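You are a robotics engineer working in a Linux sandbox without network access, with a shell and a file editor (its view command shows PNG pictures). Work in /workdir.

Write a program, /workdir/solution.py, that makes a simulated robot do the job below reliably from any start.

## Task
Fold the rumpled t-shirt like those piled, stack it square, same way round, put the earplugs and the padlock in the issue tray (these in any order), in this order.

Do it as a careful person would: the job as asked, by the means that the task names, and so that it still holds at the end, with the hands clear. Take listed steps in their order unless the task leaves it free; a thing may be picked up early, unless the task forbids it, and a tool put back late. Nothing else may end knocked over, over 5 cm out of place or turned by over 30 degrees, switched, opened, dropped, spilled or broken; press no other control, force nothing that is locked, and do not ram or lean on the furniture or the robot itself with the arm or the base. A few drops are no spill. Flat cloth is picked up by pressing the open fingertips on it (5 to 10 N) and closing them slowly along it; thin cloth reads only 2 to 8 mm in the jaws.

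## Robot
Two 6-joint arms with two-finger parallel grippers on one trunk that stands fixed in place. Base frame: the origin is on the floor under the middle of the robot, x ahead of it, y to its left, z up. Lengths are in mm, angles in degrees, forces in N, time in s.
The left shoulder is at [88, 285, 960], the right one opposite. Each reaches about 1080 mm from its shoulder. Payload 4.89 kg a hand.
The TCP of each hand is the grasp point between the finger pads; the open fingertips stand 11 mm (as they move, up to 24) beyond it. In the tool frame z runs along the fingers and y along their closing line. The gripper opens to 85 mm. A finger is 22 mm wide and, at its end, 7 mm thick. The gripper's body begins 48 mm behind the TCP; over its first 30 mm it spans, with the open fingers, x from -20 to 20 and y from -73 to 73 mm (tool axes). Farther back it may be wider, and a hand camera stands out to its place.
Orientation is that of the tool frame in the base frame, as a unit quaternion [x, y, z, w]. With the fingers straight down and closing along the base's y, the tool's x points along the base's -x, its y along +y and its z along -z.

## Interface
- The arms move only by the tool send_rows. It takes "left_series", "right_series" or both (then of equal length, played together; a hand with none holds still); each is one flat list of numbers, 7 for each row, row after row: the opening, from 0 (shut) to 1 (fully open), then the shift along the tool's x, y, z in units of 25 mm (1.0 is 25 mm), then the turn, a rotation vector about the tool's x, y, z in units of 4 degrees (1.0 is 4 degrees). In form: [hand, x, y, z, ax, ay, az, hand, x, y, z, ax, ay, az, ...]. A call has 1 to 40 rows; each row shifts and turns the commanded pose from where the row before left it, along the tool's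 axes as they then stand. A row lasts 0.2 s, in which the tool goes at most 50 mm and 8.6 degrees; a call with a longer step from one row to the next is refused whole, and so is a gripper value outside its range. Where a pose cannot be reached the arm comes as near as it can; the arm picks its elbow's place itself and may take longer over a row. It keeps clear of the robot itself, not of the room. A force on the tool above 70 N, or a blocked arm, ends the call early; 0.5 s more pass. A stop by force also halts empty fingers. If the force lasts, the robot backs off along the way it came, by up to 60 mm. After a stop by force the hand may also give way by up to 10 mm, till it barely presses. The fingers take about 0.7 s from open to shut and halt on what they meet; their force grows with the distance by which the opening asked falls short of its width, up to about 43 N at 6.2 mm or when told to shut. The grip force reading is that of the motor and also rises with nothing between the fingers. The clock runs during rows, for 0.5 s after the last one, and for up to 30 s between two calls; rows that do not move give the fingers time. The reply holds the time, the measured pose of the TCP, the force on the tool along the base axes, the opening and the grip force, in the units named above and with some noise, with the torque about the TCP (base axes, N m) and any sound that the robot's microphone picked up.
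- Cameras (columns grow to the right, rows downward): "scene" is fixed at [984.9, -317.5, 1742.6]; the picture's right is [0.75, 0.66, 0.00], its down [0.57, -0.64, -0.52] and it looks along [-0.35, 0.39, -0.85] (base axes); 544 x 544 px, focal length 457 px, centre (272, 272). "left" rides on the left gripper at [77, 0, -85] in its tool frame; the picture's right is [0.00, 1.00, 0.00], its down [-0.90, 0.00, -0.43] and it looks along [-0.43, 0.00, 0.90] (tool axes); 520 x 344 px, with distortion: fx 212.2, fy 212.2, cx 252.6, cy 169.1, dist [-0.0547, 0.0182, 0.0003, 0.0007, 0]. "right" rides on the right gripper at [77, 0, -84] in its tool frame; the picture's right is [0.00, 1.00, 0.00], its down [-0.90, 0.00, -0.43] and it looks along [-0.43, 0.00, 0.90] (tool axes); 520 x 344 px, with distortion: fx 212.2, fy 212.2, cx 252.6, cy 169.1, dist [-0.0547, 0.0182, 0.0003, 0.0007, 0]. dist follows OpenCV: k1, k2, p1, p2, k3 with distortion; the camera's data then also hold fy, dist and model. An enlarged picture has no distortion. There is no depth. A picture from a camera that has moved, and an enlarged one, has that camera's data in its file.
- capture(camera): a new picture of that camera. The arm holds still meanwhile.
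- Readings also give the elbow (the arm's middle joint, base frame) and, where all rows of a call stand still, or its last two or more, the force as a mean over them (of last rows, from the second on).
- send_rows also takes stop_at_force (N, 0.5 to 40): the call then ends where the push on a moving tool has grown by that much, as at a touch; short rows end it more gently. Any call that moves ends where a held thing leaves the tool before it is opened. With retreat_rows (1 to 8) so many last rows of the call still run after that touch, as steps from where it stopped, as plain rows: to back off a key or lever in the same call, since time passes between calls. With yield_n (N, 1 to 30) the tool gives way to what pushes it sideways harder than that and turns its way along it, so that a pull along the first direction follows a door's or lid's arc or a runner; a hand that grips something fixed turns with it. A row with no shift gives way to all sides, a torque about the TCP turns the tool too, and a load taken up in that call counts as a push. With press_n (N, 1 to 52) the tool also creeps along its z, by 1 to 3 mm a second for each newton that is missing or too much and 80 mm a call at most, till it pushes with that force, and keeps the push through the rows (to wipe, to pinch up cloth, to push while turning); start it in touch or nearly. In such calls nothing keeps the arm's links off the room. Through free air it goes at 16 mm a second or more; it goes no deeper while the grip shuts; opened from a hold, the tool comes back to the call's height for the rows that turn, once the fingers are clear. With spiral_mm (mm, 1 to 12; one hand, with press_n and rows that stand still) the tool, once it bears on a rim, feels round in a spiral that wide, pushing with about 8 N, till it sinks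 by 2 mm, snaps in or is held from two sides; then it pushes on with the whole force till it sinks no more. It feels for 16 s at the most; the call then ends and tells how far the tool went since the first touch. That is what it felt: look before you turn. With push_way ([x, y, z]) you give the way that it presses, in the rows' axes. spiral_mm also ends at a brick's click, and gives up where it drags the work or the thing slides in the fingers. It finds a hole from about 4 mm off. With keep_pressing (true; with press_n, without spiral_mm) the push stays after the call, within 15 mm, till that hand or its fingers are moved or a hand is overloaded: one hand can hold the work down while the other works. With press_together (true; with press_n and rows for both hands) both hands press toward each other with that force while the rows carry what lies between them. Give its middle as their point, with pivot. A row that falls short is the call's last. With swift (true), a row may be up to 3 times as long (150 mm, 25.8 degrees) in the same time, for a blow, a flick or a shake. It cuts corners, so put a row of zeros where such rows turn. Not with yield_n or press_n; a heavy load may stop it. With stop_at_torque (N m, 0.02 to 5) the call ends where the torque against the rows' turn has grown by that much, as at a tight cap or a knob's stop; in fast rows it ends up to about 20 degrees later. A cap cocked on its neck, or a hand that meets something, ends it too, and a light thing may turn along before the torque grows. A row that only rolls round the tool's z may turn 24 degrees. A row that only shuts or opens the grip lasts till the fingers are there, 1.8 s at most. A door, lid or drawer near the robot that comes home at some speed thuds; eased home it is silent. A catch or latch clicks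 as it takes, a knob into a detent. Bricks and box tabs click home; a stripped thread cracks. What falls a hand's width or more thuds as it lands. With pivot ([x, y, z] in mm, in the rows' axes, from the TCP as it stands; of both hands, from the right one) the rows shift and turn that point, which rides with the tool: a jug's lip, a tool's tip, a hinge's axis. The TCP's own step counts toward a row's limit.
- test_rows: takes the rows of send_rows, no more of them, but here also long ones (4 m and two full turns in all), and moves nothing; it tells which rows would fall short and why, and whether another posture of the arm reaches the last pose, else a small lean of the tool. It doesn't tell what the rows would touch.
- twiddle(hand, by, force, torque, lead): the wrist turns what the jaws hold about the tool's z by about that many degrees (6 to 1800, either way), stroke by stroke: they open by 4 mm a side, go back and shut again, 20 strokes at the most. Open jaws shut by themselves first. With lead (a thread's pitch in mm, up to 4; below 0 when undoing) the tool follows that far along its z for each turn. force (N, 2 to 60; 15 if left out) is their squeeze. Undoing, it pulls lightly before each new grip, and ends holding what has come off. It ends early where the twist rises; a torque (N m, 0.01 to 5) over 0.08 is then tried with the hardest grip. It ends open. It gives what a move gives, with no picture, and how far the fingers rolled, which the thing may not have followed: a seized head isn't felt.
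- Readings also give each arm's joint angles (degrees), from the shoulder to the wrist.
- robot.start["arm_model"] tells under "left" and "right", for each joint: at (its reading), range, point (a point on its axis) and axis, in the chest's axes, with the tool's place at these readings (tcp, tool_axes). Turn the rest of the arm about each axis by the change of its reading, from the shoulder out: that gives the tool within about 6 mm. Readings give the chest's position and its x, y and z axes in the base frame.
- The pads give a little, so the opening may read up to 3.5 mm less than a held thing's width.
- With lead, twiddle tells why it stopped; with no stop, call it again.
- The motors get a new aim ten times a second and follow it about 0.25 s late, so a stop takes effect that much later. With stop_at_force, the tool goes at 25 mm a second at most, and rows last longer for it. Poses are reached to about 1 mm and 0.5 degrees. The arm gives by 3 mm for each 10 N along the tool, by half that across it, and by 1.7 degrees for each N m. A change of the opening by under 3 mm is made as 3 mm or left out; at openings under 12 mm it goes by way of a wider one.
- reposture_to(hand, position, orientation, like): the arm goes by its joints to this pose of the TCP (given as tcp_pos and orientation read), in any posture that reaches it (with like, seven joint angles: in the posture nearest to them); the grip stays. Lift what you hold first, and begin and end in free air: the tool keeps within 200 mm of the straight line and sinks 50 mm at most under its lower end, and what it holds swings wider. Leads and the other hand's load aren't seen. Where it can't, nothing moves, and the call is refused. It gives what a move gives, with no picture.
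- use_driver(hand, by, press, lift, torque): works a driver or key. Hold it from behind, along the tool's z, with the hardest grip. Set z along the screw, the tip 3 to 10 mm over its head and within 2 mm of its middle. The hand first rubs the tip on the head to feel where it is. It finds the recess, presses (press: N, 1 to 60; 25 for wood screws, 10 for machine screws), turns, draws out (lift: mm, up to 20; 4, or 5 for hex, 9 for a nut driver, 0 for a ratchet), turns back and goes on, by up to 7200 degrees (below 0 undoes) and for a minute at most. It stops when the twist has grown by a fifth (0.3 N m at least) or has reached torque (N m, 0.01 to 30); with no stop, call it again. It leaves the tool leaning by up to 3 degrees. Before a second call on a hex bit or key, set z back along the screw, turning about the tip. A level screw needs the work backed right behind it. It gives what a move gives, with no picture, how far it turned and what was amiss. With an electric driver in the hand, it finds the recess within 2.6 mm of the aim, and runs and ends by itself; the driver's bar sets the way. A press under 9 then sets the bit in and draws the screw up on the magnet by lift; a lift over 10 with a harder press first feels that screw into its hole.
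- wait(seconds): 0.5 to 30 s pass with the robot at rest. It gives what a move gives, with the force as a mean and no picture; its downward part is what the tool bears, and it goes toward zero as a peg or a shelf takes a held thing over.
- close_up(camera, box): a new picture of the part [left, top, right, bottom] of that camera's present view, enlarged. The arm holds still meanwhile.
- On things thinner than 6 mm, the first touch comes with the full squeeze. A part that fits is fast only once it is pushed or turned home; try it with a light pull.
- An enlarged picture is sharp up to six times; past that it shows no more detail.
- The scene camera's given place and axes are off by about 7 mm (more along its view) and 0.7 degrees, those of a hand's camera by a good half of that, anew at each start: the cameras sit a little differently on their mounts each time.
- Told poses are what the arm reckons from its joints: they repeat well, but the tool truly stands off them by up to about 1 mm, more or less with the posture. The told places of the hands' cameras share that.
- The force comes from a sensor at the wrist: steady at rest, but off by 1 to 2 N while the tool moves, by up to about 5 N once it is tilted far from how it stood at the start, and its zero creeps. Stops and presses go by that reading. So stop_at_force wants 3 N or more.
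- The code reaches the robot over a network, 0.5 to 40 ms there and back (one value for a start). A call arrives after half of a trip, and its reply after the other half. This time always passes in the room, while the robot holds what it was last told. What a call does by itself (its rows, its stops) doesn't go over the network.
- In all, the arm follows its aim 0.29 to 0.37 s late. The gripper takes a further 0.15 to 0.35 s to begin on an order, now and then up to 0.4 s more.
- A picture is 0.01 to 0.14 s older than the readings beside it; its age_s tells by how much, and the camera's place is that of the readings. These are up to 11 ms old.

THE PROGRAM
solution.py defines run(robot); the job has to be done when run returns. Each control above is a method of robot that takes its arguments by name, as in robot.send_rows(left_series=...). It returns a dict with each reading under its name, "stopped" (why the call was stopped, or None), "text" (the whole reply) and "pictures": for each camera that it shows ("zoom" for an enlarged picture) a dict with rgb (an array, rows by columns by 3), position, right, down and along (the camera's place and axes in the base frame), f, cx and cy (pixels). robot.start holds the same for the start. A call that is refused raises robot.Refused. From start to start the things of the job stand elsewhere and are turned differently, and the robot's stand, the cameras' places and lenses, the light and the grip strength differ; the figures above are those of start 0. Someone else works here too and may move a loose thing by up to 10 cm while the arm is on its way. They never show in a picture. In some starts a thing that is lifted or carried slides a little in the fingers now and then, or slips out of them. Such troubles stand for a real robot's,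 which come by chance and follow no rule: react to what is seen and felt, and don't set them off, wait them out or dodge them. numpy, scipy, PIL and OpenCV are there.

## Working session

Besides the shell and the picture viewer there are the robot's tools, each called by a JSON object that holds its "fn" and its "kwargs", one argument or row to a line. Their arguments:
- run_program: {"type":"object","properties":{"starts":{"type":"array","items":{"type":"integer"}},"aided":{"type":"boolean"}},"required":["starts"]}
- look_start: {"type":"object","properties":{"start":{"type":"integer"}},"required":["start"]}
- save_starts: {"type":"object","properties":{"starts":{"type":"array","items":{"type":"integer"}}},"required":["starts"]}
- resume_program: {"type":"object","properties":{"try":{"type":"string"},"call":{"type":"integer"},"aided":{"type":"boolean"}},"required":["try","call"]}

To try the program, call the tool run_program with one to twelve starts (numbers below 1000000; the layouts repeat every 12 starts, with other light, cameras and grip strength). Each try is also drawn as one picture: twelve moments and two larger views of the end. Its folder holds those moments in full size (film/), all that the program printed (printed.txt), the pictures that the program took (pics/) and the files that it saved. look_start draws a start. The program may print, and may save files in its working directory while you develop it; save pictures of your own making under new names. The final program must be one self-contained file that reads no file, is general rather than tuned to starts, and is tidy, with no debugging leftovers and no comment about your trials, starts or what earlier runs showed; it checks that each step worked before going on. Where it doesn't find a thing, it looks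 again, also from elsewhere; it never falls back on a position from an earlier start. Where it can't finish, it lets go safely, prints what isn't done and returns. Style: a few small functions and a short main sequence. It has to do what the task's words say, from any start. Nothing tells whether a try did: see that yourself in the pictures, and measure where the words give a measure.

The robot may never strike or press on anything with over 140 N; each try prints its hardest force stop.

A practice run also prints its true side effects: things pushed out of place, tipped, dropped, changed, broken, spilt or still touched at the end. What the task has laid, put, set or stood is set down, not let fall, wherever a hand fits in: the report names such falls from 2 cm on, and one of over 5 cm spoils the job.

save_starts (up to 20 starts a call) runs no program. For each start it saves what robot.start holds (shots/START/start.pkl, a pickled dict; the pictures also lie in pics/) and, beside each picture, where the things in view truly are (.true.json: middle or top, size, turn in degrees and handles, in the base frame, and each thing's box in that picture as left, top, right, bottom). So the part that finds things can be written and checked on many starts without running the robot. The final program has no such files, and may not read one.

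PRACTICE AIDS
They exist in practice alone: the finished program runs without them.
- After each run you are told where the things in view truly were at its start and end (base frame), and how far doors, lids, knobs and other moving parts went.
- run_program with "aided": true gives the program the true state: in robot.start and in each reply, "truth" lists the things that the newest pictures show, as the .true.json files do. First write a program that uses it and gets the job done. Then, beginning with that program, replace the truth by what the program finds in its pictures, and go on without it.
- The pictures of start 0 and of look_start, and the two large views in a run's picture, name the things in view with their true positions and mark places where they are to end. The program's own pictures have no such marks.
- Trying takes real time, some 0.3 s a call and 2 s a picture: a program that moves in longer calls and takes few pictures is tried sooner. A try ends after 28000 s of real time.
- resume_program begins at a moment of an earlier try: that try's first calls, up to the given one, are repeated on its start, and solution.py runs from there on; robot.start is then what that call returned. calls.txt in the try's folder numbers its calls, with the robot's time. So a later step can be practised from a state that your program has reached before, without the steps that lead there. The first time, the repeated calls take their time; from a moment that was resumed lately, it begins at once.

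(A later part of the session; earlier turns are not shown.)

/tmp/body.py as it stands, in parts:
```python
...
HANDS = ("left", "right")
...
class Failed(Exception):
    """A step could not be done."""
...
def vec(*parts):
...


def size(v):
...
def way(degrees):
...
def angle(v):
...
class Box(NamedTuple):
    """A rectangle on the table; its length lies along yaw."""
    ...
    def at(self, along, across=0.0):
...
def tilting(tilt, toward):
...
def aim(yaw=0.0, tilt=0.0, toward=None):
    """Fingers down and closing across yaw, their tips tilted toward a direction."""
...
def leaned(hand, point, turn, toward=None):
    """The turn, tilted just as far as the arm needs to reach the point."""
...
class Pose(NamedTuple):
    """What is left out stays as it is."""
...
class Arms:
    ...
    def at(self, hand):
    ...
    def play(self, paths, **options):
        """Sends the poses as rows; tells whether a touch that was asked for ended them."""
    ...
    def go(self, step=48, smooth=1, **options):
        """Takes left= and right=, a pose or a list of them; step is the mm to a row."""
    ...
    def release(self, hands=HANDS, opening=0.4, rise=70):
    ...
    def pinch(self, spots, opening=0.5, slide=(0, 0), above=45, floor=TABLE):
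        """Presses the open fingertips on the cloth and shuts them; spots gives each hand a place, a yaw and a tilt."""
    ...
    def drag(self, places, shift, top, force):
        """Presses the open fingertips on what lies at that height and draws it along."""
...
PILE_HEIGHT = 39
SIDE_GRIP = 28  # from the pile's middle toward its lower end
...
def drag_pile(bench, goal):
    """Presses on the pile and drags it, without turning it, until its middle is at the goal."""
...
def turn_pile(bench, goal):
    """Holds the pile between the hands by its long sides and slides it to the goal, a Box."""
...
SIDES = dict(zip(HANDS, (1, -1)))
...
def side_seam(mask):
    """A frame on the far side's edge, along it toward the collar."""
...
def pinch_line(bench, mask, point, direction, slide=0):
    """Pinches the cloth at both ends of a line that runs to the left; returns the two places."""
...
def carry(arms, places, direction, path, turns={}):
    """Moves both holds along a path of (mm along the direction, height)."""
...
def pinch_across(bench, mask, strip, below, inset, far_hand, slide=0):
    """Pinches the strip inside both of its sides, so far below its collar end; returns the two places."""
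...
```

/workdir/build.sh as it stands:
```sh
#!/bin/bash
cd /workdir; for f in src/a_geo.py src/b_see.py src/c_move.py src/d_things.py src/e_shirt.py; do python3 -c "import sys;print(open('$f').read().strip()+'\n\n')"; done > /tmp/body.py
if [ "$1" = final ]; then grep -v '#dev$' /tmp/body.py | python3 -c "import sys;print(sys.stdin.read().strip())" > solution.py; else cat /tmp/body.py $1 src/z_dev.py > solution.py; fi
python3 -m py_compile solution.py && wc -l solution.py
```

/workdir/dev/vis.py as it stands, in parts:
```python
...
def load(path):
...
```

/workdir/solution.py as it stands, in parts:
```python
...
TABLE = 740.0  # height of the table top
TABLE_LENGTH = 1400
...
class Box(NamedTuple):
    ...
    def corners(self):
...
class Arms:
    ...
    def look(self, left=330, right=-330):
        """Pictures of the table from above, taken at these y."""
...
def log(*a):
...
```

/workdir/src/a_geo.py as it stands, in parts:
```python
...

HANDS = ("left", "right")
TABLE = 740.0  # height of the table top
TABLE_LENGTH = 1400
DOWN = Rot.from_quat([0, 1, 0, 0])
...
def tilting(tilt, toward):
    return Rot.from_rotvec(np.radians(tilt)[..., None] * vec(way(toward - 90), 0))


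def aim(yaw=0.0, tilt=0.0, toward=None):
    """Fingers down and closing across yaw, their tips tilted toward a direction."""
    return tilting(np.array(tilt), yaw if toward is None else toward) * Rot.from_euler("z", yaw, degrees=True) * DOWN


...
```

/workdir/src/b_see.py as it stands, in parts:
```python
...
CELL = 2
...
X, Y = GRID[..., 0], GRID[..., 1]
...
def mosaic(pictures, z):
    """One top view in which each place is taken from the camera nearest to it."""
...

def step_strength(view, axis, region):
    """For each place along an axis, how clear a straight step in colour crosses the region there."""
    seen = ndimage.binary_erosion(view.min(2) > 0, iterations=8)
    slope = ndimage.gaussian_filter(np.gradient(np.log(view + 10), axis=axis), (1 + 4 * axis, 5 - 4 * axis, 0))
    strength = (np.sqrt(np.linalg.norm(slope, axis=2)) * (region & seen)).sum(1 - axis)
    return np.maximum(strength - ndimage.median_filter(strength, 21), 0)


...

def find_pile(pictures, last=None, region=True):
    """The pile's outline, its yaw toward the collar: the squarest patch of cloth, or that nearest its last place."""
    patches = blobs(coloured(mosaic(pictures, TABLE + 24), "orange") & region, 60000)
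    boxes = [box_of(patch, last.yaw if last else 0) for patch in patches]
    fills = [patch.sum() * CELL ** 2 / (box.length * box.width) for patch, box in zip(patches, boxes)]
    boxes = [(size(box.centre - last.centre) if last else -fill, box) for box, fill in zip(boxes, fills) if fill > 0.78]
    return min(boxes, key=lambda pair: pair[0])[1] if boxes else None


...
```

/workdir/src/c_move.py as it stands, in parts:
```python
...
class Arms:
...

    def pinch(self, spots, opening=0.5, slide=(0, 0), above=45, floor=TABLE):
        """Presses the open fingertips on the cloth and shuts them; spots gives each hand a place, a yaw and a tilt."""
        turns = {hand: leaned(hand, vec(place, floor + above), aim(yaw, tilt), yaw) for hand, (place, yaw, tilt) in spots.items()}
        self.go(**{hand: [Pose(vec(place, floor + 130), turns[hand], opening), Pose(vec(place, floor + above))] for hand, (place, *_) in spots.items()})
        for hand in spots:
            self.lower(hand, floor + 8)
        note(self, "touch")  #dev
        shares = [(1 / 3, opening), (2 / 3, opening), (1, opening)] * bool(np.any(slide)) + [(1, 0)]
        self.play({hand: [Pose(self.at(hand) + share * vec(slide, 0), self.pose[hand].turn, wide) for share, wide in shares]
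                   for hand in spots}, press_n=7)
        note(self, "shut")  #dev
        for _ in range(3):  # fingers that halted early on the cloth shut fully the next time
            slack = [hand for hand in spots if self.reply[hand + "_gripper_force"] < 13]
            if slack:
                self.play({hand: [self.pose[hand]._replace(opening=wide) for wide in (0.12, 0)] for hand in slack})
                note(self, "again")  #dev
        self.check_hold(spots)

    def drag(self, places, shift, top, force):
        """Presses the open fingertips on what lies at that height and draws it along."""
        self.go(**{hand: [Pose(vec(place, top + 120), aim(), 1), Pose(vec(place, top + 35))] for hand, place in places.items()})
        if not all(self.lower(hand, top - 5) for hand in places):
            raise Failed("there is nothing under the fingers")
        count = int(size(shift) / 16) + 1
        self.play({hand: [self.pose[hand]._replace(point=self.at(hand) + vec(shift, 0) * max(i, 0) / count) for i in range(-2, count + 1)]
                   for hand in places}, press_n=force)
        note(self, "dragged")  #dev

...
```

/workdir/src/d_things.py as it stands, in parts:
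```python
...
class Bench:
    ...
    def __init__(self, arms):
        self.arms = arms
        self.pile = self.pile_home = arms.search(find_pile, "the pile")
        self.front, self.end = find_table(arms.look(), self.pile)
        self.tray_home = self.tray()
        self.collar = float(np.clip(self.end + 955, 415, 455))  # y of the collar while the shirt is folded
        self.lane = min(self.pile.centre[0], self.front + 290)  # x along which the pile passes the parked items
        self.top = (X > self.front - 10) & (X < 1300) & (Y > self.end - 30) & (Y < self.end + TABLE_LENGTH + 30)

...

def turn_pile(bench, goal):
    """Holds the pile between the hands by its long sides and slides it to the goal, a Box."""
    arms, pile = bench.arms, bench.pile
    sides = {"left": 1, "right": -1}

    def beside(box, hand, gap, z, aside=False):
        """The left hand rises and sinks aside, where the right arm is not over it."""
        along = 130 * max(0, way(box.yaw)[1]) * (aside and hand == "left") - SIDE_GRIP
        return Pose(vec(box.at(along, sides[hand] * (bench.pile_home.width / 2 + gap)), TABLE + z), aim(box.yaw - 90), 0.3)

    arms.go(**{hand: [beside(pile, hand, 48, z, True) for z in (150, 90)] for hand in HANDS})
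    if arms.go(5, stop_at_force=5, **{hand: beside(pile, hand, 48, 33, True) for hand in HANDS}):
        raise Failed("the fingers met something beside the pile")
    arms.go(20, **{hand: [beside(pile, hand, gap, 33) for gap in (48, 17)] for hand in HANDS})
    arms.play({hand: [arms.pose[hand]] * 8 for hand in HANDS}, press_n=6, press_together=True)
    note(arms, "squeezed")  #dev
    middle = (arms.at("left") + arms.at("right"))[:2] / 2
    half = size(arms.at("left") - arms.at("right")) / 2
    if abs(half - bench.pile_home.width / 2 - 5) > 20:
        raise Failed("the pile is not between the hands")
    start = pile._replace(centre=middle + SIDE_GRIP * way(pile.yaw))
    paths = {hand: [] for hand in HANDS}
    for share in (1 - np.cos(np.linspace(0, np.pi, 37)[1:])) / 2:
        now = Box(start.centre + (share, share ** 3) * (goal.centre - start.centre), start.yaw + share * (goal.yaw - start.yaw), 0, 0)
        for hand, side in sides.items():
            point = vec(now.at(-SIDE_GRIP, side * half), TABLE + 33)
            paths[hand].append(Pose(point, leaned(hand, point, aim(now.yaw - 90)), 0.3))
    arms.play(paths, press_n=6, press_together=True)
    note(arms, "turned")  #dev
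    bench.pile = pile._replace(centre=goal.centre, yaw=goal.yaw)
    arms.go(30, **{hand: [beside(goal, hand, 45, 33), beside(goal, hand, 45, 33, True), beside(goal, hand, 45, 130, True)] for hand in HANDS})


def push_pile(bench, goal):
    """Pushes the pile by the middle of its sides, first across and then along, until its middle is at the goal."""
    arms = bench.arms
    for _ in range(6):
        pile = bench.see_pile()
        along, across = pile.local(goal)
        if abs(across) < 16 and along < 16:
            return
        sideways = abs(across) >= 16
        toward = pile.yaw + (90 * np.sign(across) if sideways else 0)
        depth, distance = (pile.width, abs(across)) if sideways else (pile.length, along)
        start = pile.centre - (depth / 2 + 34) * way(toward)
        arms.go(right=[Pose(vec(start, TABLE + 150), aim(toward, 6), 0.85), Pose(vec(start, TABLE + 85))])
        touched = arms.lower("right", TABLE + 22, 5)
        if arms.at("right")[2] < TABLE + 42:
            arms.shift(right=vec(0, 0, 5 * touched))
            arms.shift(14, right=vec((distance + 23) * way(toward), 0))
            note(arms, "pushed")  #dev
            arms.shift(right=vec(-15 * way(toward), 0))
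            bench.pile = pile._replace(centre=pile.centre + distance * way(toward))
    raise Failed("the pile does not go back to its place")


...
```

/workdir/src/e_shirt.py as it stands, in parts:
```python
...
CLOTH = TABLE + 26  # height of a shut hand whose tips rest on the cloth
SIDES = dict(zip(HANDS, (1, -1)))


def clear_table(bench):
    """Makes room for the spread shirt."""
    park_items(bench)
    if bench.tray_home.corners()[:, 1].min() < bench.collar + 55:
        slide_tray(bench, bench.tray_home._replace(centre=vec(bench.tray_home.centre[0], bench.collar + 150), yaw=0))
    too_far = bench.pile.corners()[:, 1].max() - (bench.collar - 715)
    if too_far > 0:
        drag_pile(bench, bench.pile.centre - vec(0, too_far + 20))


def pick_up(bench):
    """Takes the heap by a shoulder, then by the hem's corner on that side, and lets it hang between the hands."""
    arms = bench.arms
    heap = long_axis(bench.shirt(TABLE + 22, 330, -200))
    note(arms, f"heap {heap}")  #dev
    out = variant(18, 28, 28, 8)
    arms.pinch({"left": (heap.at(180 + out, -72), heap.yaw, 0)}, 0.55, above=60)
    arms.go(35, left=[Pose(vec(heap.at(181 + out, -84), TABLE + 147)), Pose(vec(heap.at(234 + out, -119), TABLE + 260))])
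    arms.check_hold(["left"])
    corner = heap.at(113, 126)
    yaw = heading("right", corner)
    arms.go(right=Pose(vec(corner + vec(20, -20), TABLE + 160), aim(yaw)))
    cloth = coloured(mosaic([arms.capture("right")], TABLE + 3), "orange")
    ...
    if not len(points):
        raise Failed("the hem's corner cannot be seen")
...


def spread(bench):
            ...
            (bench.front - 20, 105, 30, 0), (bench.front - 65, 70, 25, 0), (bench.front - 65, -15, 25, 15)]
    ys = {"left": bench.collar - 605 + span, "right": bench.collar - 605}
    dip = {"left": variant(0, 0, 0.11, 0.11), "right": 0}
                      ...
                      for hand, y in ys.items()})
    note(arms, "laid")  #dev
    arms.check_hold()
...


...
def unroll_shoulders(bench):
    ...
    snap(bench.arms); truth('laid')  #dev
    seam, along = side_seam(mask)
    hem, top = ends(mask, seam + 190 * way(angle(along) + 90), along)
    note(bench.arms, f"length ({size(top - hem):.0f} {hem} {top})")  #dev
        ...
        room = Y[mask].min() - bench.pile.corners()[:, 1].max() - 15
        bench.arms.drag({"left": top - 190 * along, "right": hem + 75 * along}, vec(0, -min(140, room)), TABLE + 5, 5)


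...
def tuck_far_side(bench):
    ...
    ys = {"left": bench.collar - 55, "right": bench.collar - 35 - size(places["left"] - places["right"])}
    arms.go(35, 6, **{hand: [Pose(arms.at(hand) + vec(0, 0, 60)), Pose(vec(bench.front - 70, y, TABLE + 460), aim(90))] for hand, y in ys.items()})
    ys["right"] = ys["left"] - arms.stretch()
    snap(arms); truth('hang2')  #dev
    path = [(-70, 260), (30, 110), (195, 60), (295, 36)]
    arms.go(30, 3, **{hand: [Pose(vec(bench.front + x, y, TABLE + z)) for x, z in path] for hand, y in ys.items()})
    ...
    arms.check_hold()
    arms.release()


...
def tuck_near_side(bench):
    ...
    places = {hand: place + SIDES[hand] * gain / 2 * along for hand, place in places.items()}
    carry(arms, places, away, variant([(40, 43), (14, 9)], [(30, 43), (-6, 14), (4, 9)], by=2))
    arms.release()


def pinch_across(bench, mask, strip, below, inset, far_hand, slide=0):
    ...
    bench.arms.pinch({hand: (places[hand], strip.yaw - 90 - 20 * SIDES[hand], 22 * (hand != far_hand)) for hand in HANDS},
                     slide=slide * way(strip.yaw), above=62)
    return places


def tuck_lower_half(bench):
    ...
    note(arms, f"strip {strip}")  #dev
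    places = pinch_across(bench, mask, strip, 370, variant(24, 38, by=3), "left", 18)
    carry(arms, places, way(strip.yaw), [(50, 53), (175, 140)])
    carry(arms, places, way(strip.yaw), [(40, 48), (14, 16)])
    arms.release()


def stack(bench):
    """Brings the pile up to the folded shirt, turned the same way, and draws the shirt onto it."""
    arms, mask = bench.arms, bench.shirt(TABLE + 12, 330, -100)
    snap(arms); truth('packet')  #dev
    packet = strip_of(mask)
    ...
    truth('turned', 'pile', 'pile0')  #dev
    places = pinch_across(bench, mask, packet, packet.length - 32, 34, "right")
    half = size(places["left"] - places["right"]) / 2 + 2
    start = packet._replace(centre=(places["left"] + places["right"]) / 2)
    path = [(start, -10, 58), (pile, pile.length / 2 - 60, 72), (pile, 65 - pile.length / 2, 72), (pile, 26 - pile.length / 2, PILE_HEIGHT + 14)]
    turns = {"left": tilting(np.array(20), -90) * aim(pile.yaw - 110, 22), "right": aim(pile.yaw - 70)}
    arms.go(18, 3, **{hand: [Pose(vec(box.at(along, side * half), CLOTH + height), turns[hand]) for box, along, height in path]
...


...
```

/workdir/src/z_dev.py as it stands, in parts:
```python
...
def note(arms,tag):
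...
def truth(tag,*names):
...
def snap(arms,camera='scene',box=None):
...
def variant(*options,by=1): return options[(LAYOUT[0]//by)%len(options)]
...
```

View /workdir/pics/t.png

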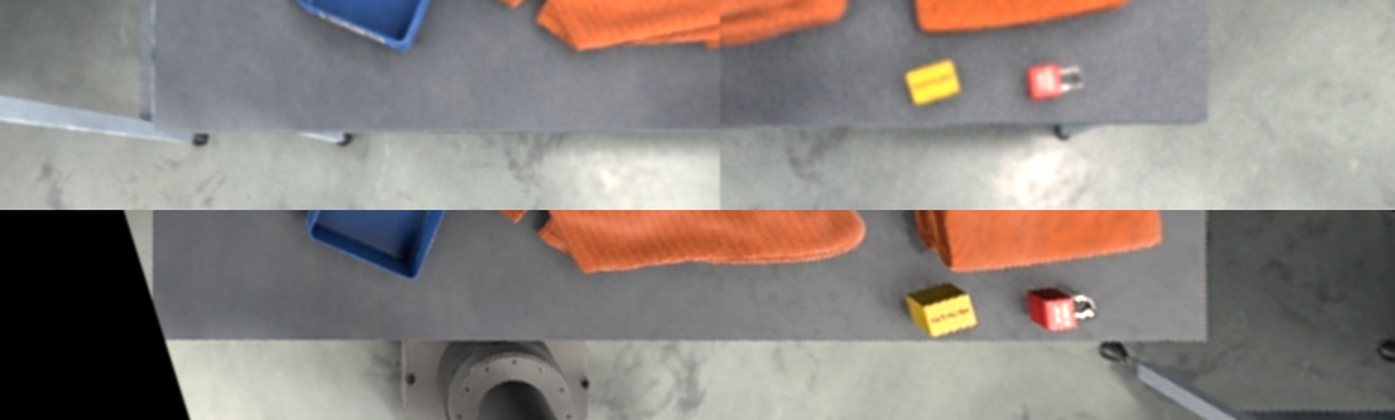

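```bash
cd /workdir; python3 - <<'E'
p='src/b_see.py'; s=open(p).read()
a=s.index('def step_strength'); b=s.index('def find_pile')
s=s[:a]+'''def step_strength(pictures, axis, region):
    """For each place along an axis, how clear a straight step between greys crosses the region there."""
    view = mosaic(pictures, TABLE)
    grey = (view.min(2) > 0) & (view.max(2) < 1.45 * view.min(2))
    region = region & ndimage.binary_erosion(grey, iterations=8)
    slope = ndimage.gaussian_filter(np.gradient(np.log(view + 10), axis=axis), (1 + 4 * axis, 5 - 4 * axis, 0))
    strength = (np.sqrt(np.linalg.norm(slope, axis=2)) * region).sum(1 - axis) / np.maximum(region.sum(1 - axis), 60)
    return np.maximum(strength - ndimage.percentile_filter(strength, 35, 25), 0)


def find_table(pictures, scene, pile):
    """The x of the table's front edge and the y of its right end, which lie beyond the pile."""
    xs, ys, (near, right) = X[:, 0], Y[0], pile.corners().min(0)
    roughly = ndimage.maximum_filter(step_strength([scene], 0, abs(Y) < 550), 21)
    front = xs[np.argmax(step_strength(pictures, 0, abs(Y) < 550) * roughly * (xs < near))]
    steps = ndimage.gaussian_filter1d(np.sqrt(step_strength(pictures, 1, (X > front + 10) & (X < front + 330))), 3)
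    apart = TABLE_LENGTH // CELL
    return float(front), float(ys[np.argmax((steps[:-apart] + steps[apart:]) * (ys[:-apart] < right - 30))])


'''+s[b:]
open(p,'w').write(s)
p='src/d_things.py'; s=open(p).read()
s=s.replace('find_table(arms.look(), self.pile)','find_table(arms.look(), arms.robot.start["pictures"]["scene"], self.pile)')
open(p,'w').write(s)
E
./build.sh; cat > dev/tab.py <<'E'
import sys,glob,os,re; sys.path.insert(0,'/workdir/dev')
from vis import *
G={}; exec(open('/workdir/solution.py').read(),G); done=set(); X,Y=G['X'],G['Y']; xs=X[:,0]
XE=[622,670,620,576,570,572,618,618,572,676,672,570]; EN=[-602,-754,-750,-648,-754,-542,-646,-594,-650,-650,-546,-756]
for d in sorted(glob.glob('/workdir/runs/*_start*')):
    k=int(d.split('start')[-1]); 
    if k in done or not os.path.exists(d+'/pics/003_right.png') or not os.path.exists(d+'/pics/002_left.png'): continue
    P=[load(d+'/pics/002_left.png'),load(d+'/pics/003_right.png'),load(d+'/pics/000_scene.png')]
    if abs(P[0]['position'][1]-330)>30: continue
    done.add(k)
    for p in P:
        for q in ('position','right','down','along'): p[q]=np.array(p[q])
    pile=G['find_pile'](P[:2]); f,e=G['find_table'](P[:2],P[2],pile)
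    s=G['step_strength'](P[:2],0,abs(Y)<550)*G['ndimage'].maximum_filter(G['step_strength'](P[2:],0,abs(Y)<550),21)*(xs<pile.corners()[:,0].min())
    ok=abs(xs-XE[k%12])<=24
    print(k,f-XE[k%12],e-EN[k%12],round(s[ok].max()/s[~ok].max(),1))
E
python3 dev/tab.py | sort -k4 -n | tr '\n' '|'
```

```text
840 solution.py
57 4.0 4.0 3.1|45 -6.0 2.0 3.2|49 0.0 0.0 4.2|0 2.0 4.0 4.4|25 2.0 8.0 5.3|50 8.0 6.0 5.4|36 0.0 2.0 5.9|18 0.0 0.0 7.7|47 -8.0 2.0 8.0|14 0.0 0.0 8.5|58 0.0 -8.0 9.5|13 2.0 0.0 10.0|29 -2.0 -16.0 10.4|33 -4.0 6.0 10.9|2 -2.0 -4.0 11.5|1 -6.0 12.0 13.7|4 -2.0 4.0 13.8|37 -4.0 4.0 14.2|53 2.0 -4.0 14.8|59 2.0 2.0 14.9|42 2.0 -6.0 15.4|48 -4.0 -6.0 16.3|7 0.0 -12.0 17.1|38 -4.0 2.0 17.9|44 10.0 2.0 17.9|56 0.0 2.0 19.6|6 2.0 0.0 20.8|8 -4.0 2.0 21.0|34 -6.0 -8.0 21.7|24 -4.0 -20.0 22.4|26 -4.0 -2.0 23.5|54 0.0 -8.0 23.7|43 6.0 -6.0 24.1|16 2.0 42.0 24.8|5 -2.0 0.0 28.7|39 -2.0 -6.0 29.4|55 -2.0 -4.0 30.5|22 2.0 0.0 30.9|28 0.0 4.0 31.8|20 -2.0 2.0 34.3|41 -4.0 -8.0 36.4|19 0.0 0.0 36.7|3 -4.0 0.0 37.0|15 0.0 0.0 37.6|12 0.0 0.0 43.5|17 0.0 0.0 44.4|51 -2.0 8.0 47.5|21 0.0 0.0 52.2|46 -2.0 -8.0 66.5|52 0.0 6.0 71.8|23 0.0 0.0 100.9|40 0.0 4.0 124.0|
```

```bash
cd /workdir; cat > dev/nums.py <<'E'
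import sys,glob,re,numpy as np,os
def nums(s): return [float(v) for v in re.findall(r'-?\d+\.?\d*',s)]
for d in sorted(glob.glob(f'/workdir/runs/{sys.argv[1]}_*'),key=lambda p:int(re.findall(r'\d+',p)[-1])):
    L=open(d+'/log.txt').read().split('\n'); g=lambda k:next((nums(l.split(k,1)[1]) for l in L if k in l),None)
    def across(p,c,yaw): return (np.array(p[:2])-c[:2])@[np.sin(np.radians(yaw)),-np.cos(np.radians(yaw))]
    o=os.path.basename(d)[9:]
    if g('length ('): o+=f" len {g('length (')[0]:.0f}"
    s,t=g(' seam ('),g('spread own')
    if s: o+=f" | seam yaw {s[2]} neck {across(t[12:],np.array(s),s[2]):.0f} H2 {across(t[3:],np.array(s),s[2]):.0f} line {g(' line (')[4]:.0f}"
    s,t=g('far fold ('),g('fold1 own')
    if s: o+=f" | fold1 yaw {s[2]} neck {across(t[12:],np.array(s),s[2]):.0f} H2 {across(t[3:],np.array(s),s[2]):.0f}"
    s,t=g(' strip ('),g('fold2 own')
    if s: o+=f" | strip {s[3]:.0f}x{s[4]:.0f} top y {s[1]+s[3]/2:.0f} neck {across(t[12:],np.array(s),s[2]):.0f} z {t[-1]:.0f}"
    s,t=g(' packet ('),g('packet own')
    if s: o+=f" | packet {s[3]:.0f}x{s[4]:.0f} neck {across(t[12:],np.array(s),s[2]):.0f} z {t[16]:.0f} hem y {t[1]-s[1]+s[3]/2:.0f},{t[4]-s[1]+s[3]/2:.0f}"
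    print(o)
E
python3 dev/nums.py 018; python3 dev/st.py 018 laid,spread,fold1 3 1.5 48,52 540,1100,-330,470
```

```text
48 len 554 | seam yaw 92.9 neck -228 H2 12 line 623 | fold1 yaw 88.2 neck -120 H2 -117 | strip 666x284 top y 389 neck 19 z 769 | packet 417x284 neck 16 z 787 hem y 10,12
49
50 len 543 | seam yaw 92.0 neck -245 H2 -5 line 598 | fold1 yaw 90.5 neck -137 H2 -118 | strip 648x288 top y 375 neck 16 z 780 | packet 423x296 neck 17 z 801 hem y 4,8
51 len 611 | seam yaw 92.7 neck -257 H2 -2 line 629 | fold1 yaw 90.2 neck -135 H2 -105 | strip 659x284 top y 392 neck -2 z 771 | packet 422x286 neck -8 z 790 hem y 13,-5
52 len 560 | seam yaw 96.1 neck -216 H2 -4 line 639 | fold1 yaw 88.7 neck -109 H2 -101 | strip 683x284 top y 379 neck 20 z 762 | packet 435x286 neck 20 z 793 hem y 5,7
53 len 582 | seam yaw 93.5 neck -256 H2 1 line 650 | fold1 yaw 89.5 neck -120 H2 -116 | strip 672x276 top y 363 neck 5 z 767 | packet 426x288 neck 8 z 787 hem y 1,13
54 len 579 | seam yaw 91.6 neck -253 H2 10 line 642 | fold1 yaw 90.0 neck -131 H2 -122 | strip 670x288 top y 380 neck 1 z 768 | packet 419x286 neck 2 z 790 hem y -0,8
55 len 533 | seam yaw 88.6 neck -265 H2 -19 line 587 | fold1 yaw 91.9 neck -142 H2 -133 | strip 650x292 top y 406 neck 19 z 773 | packet 425x296 neck 15 z 811 hem y -4,22
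56 len 635 | seam yaw 87.7 neck -295 H2 2 line 631 | fold1 yaw 89.4 neck -170 H2 -103 | strip 691x276 top y 393 neck -29 z 768 | packet 448x284 neck -32 z 791 hem y 1,43
57
58
59 len 595 | seam yaw 91.8 neck -267 H2 1 line 634 | fold1 yaw 93.1 neck -111 H2 -107 | strip 677x290 top y 405 neck 19 z 765 | packet 436x286 neck 11 z 793 hem y 17,10
```

View /workdir/pics/t.png

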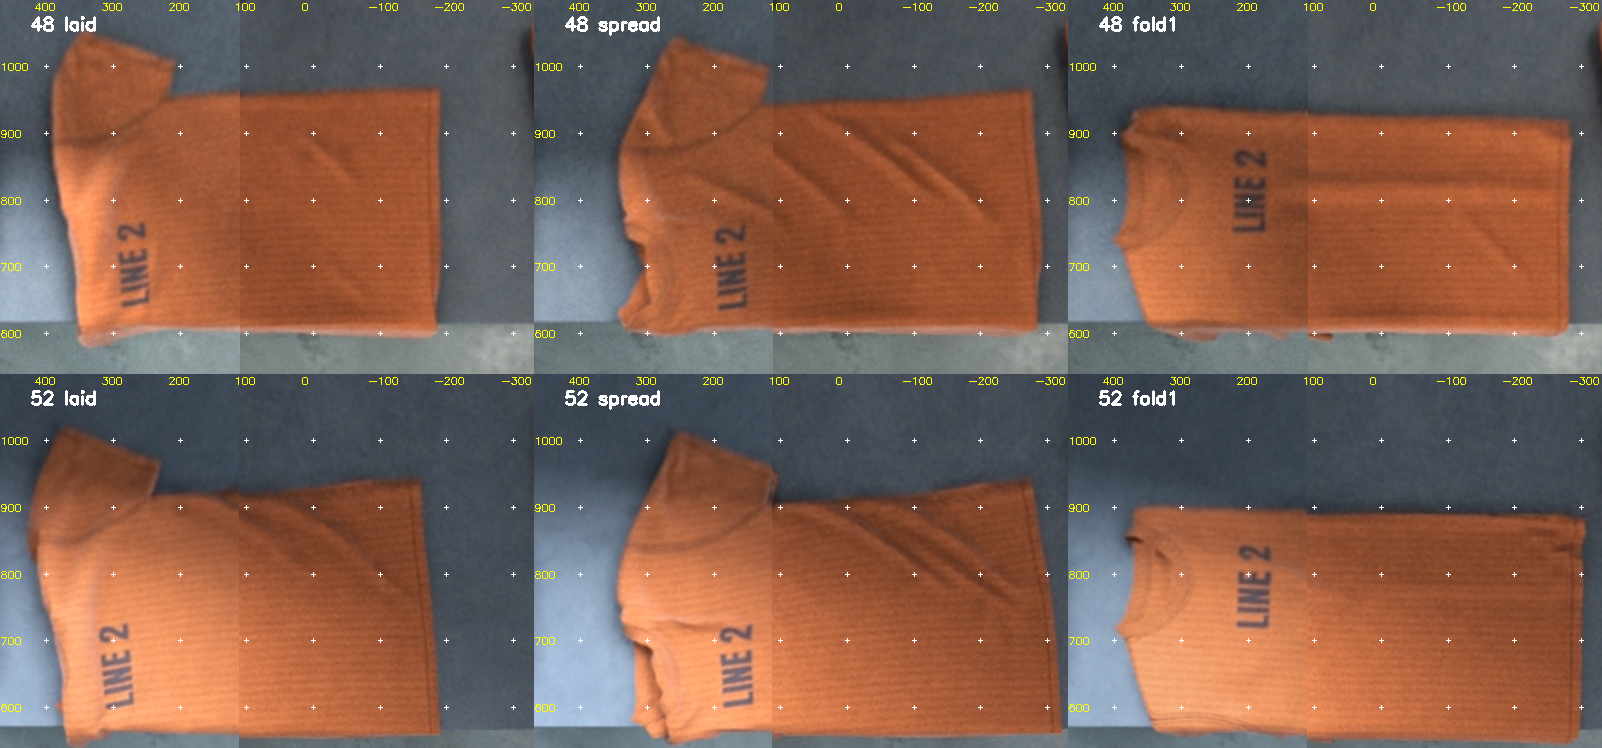

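```bash
cd /workdir; python3 - <<'E'
def sub(path, old, new, count=1):
    s=open(path).read(); assert old in s, (path, old); open(path,'w').write(s.replace(old,new,count))
def cut(path,a,b,new):
    s=open(path).read(); i=s.index(a); j=s.index(b,i); open(path,'w').write(s[:i]+new+s[j:])
A,B,C,D,E_,Z=[f'src/{n}.py' for n in ('a_geo','b_see','c_move','d_things','e_shirt','z_dev')]
sub(A,'HANDS = ("left", "right")\n','HANDS = ("left", "right")\nSIDES = {"left": 1, "right": -1}\n')
sub(A,'np.radians(tilt)[..., None]','np.radians(np.array(tilt))[..., None]'); sub(A,'tilting(np.array(tilt), yaw','tilting(tilt, yaw')
sub(C,'above=45, floor=TABLE):','above=45, again=3):')
s=open(C).read(); a=s.index('    def pinch('); b=s.index('    def drag(')
s=s[:a]+s[a:b].replace('floor','TABLE').replace('for _ in range(3):  #','for _ in range(again):  #')+s[b:]; open(C,'w').write(s)
cut(D,'def turn_pile','def push_pile','''def turn_pile(bench, goal):
    """Holds the pile between the hands by its long sides and slides it to the goal, a Box."""
    arms, pile, half = bench.arms, bench.pile, bench.pile_home.width / 2

    def beside(box, hand, across, z=33):
        ducking = 22 * max(0, way(box.yaw)[1]) ** 2 * (hand == "left")  # keeps the left wrist from under the right arm
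        point = vec(box.at(-SIDE_GRIP, SIDES[hand] * across), TABLE + z)
        return Pose(point, leaned(hand, point, tilting(ducking, -90) * aim(box.yaw - 90)), 0.3)

    arms.go(**{hand: [beside(pile, hand, half + 45, z) for z in (150, 90)] for hand in HANDS})
    if arms.go(5, stop_at_force=5, **{hand: beside(pile, hand, half + 45) for hand in HANDS}):
        raise Failed("the fingers met something beside the pile")
    arms.go(20, **{hand: beside(pile, hand, half + 15) for hand in HANDS})
    arms.play({hand: [arms.pose[hand]] * 8 for hand in HANDS}, press_n=6, press_together=True)
    note(arms, "squeezed")  #dev
    held = size(arms.at("left") - arms.at("right")) / 2
    if abs(held - half - 5) > 20:
        raise Failed("the pile is not between the hands")
    start = (arms.at("left") + arms.at("right"))[:2] / 2 + SIDE_GRIP * way(pile.yaw)
    path = [Box(start + (share, share ** 3) * (goal.centre - start), pile.yaw + share * (goal.yaw - pile.yaw), 0, 0)
            for share in (1 - np.cos(np.linspace(0, np.pi, 37)[1:])) / 2]
    arms.play({hand: [beside(box, hand, held) for box in path] for hand in HANDS}, press_n=6, press_together=True)
    note(arms, "turned")  #dev
    bench.pile = pile._replace(centre=goal.centre, yaw=goal.yaw)
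    arms.go(30, **{hand: [beside(goal, hand, held + 25, z) for z in (33, 120)] for hand in HANDS})


''')
sub(D,'(Y > self.end - 30)','(Y > self.end - 130)')
sub(E_,'SIDES = dict(zip(HANDS, (1, -1)))\n','')
sub(E_,'''    too_far = bench.pile.corners()[:, 1].max() - (bench.collar - 715)
    if too_far > 0:
        drag_pile(bench, bench.pile.centre - vec(0, too_far + 20))''','''    too_far = bench.pile.corners()[:, 1].max() - max(bench.end + 235, bench.collar - 760)
    if too_far > 18:
        drag_pile(bench, bench.pile.centre - vec(0, too_far))''')
sub(E_,'''    out = variant(18, 28, 28, 8)
    arms.pinch({"left": (heap.at(180 + out, -72), heap.yaw, 0)}, 0.55, above=60)
    arms.go(35, left=[Pose(vec(heap.at(181 + out, -84), TABLE + 147)), Pose(vec(heap.at(234 + out, -119), TABLE + 260))])''',
'''    arms.pinch({"left": (heap.at(195, -70), heap.yaw, 0)}, 0.55, above=60)
    arms.go(35, left=[Pose(vec(heap.at(196, -84), TABLE + 147)), Pose(vec(heap.at(249, -119), TABLE + 260))])''')
cut(E_,'    ys = {"left": bench.collar - 605','    note(arms, "laid")','''    hem = max(bench.collar - 605, bench.pile.corners()[:, 1].max() + 135)
    arms.go(32, 5, **{hand: [Pose(vec(x, y - slack * SIDES[hand], TABLE + z), aim(0, tilt)) for x, z, tilt, slack in path]
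                      for hand, y in zip(HANDS, (hem + span, hem))})
''')
sub(E_,'''{"left": top - 190 * along, "right": hem + 75 * along}''','''{"left": top - 190 * along, "right": hem + 75 * along + vec(60, 0)}''')
cut(E_,'    seam, along = side_seam(mask)\n    note(arms, f"seam','    arms.go(35, 6, **{hand: [Pose(arms.at(hand) + vec(0, 0, 60))','''    hem, top = Y[mask].min(), Y[mask].max()
    hem_corner, armpit = (X[mask & (Y > y) & (Y < y + 50)].max() for y in (hem + 30, top - 330))
    low, high = vec(hem_corner - 114, hem + 30), vec(max(X[mask].max() - 232, armpit - 145), top - 30)
    seam, along = side_seam(mask)  #dev
    note(arms, f"seam ({seam} {angle(along):.1f}) tip {X[mask].max()} armpit {armpit} corner {hem_corner}")  #dev
    places = pinch_line(bench, mask, low, way(angle(high - low)))
    ys = {"left": bench.collar, "right": bench.collar + 20 - size(places["left"] - places["right"])}
''')
sub(E_,'variant([(40, 43), (14, 9)], [(30, 43), (-6, 14), (4, 9)], by=2)','[(30, 43), (-4, 14), (6, 9)]')
sub(E_,'(195, 60), (295, 36)]','(200, 60), (302, 36)]')
sub(E_,'''slide=slide * way(strip.yaw), above=62)''','''slide=slide * way(strip.yaw), above=62, again=1)''')
cut(E_,'    places = pinch_across(bench, mask, strip, 370','    arms.release()','''    places = pinch_across(bench, mask, strip, 370, variant(24, 38, by=3), "left", 18)
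    tilt = variant(0, 30)
    turns = {"left": tilting(tilt, strip.yaw) * aim(strip.yaw - 110), "right": tilting(max(20, tilt), strip.yaw) * aim(strip.yaw - 70, 22)}
    carry(arms, places, way(strip.yaw), [(50, 53), (275, 300)], {"right": turns["right"]})
    snap(arms); truth('hang3')  #dev
    carry(arms, places, way(strip.yaw), [(265, 262), (150, 195), (35, 55), (0, 14)], turns)
''')
sub(E_,'packet.length - 32, 34, "right")','packet.length - inside, 34, "right")')
sub(E_,'    places = pinch_across(bench, mask, packet','    inside = variant(32, 16, by=2)\n    places = pinch_across(bench, mask, packet')
sub(E_,'(pile, 26 - pile.length / 2, PILE_HEIGHT + 14)','(pile, inside - 10 - pile.length / 2, PILE_HEIGHT + 14)')
sub(E_,'tilting(np.array(20), -90)','tilting(20, -90)')
sub(E_,"    snap(arms); truth('packet')  #dev","    snap(arms, 'left', (60, 0, 400, 300)); snap(arms); truth('packet')  #dev")
E
./build.sh; python3 /tmp/d.py 2>&1 | grep -i "error\|->\|line \|carried\|Trace" | cut -c1-160
```

```text
839 solution.py
clear_table -> Failed('the right hand holds nothing')
turn_pile -> Traceback (most recent call last):
  File "/workdir/dev/dry.py", line 13, in attempt
  File "<string>", line 557, in turn_pile
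  File "<string>", line 300, in play
  File "/workdir/dev/fake.py", line 18, in send_rows
AssertionError: [ 0. -0. -0. -0.  1.  2. -1.]
stack -> Failed('a pose is out of reach')
return_pile -> Failed('the pile does not go back to its place')
#86 t=102.6 w=4 line ([810. 380.] [ 857. -179.] 561)
#100 t=129.0 w=4 line ([662. 395.] [ 662. -246.] 641)
#105 t=141.1 w=4 carried | l [864, 371, 962] F[0, 0, 0] w3 g20 | r [864, -222, 962] F[0, 0, 0] w3 g20
#107 t=147.3 w=4 carried | l [668, 415, 775] F[0, 0, 0] w3 g20 | r [668, -266, 775] F[0, 0, 0] w3 g20
#118 t=166.5 w=5 carried | l [920, 301, 1066] F[0, 0, 0] w3 g20 | r [701, 303, 1066] F[0, 0, 0] w3 g20
#120 t=171.2 w=5 carried | l [916, 26, 780] F[0, 0, 0] w3 g20 | r [697, 28, 780] F[0, 0, 0] w3 g20
```

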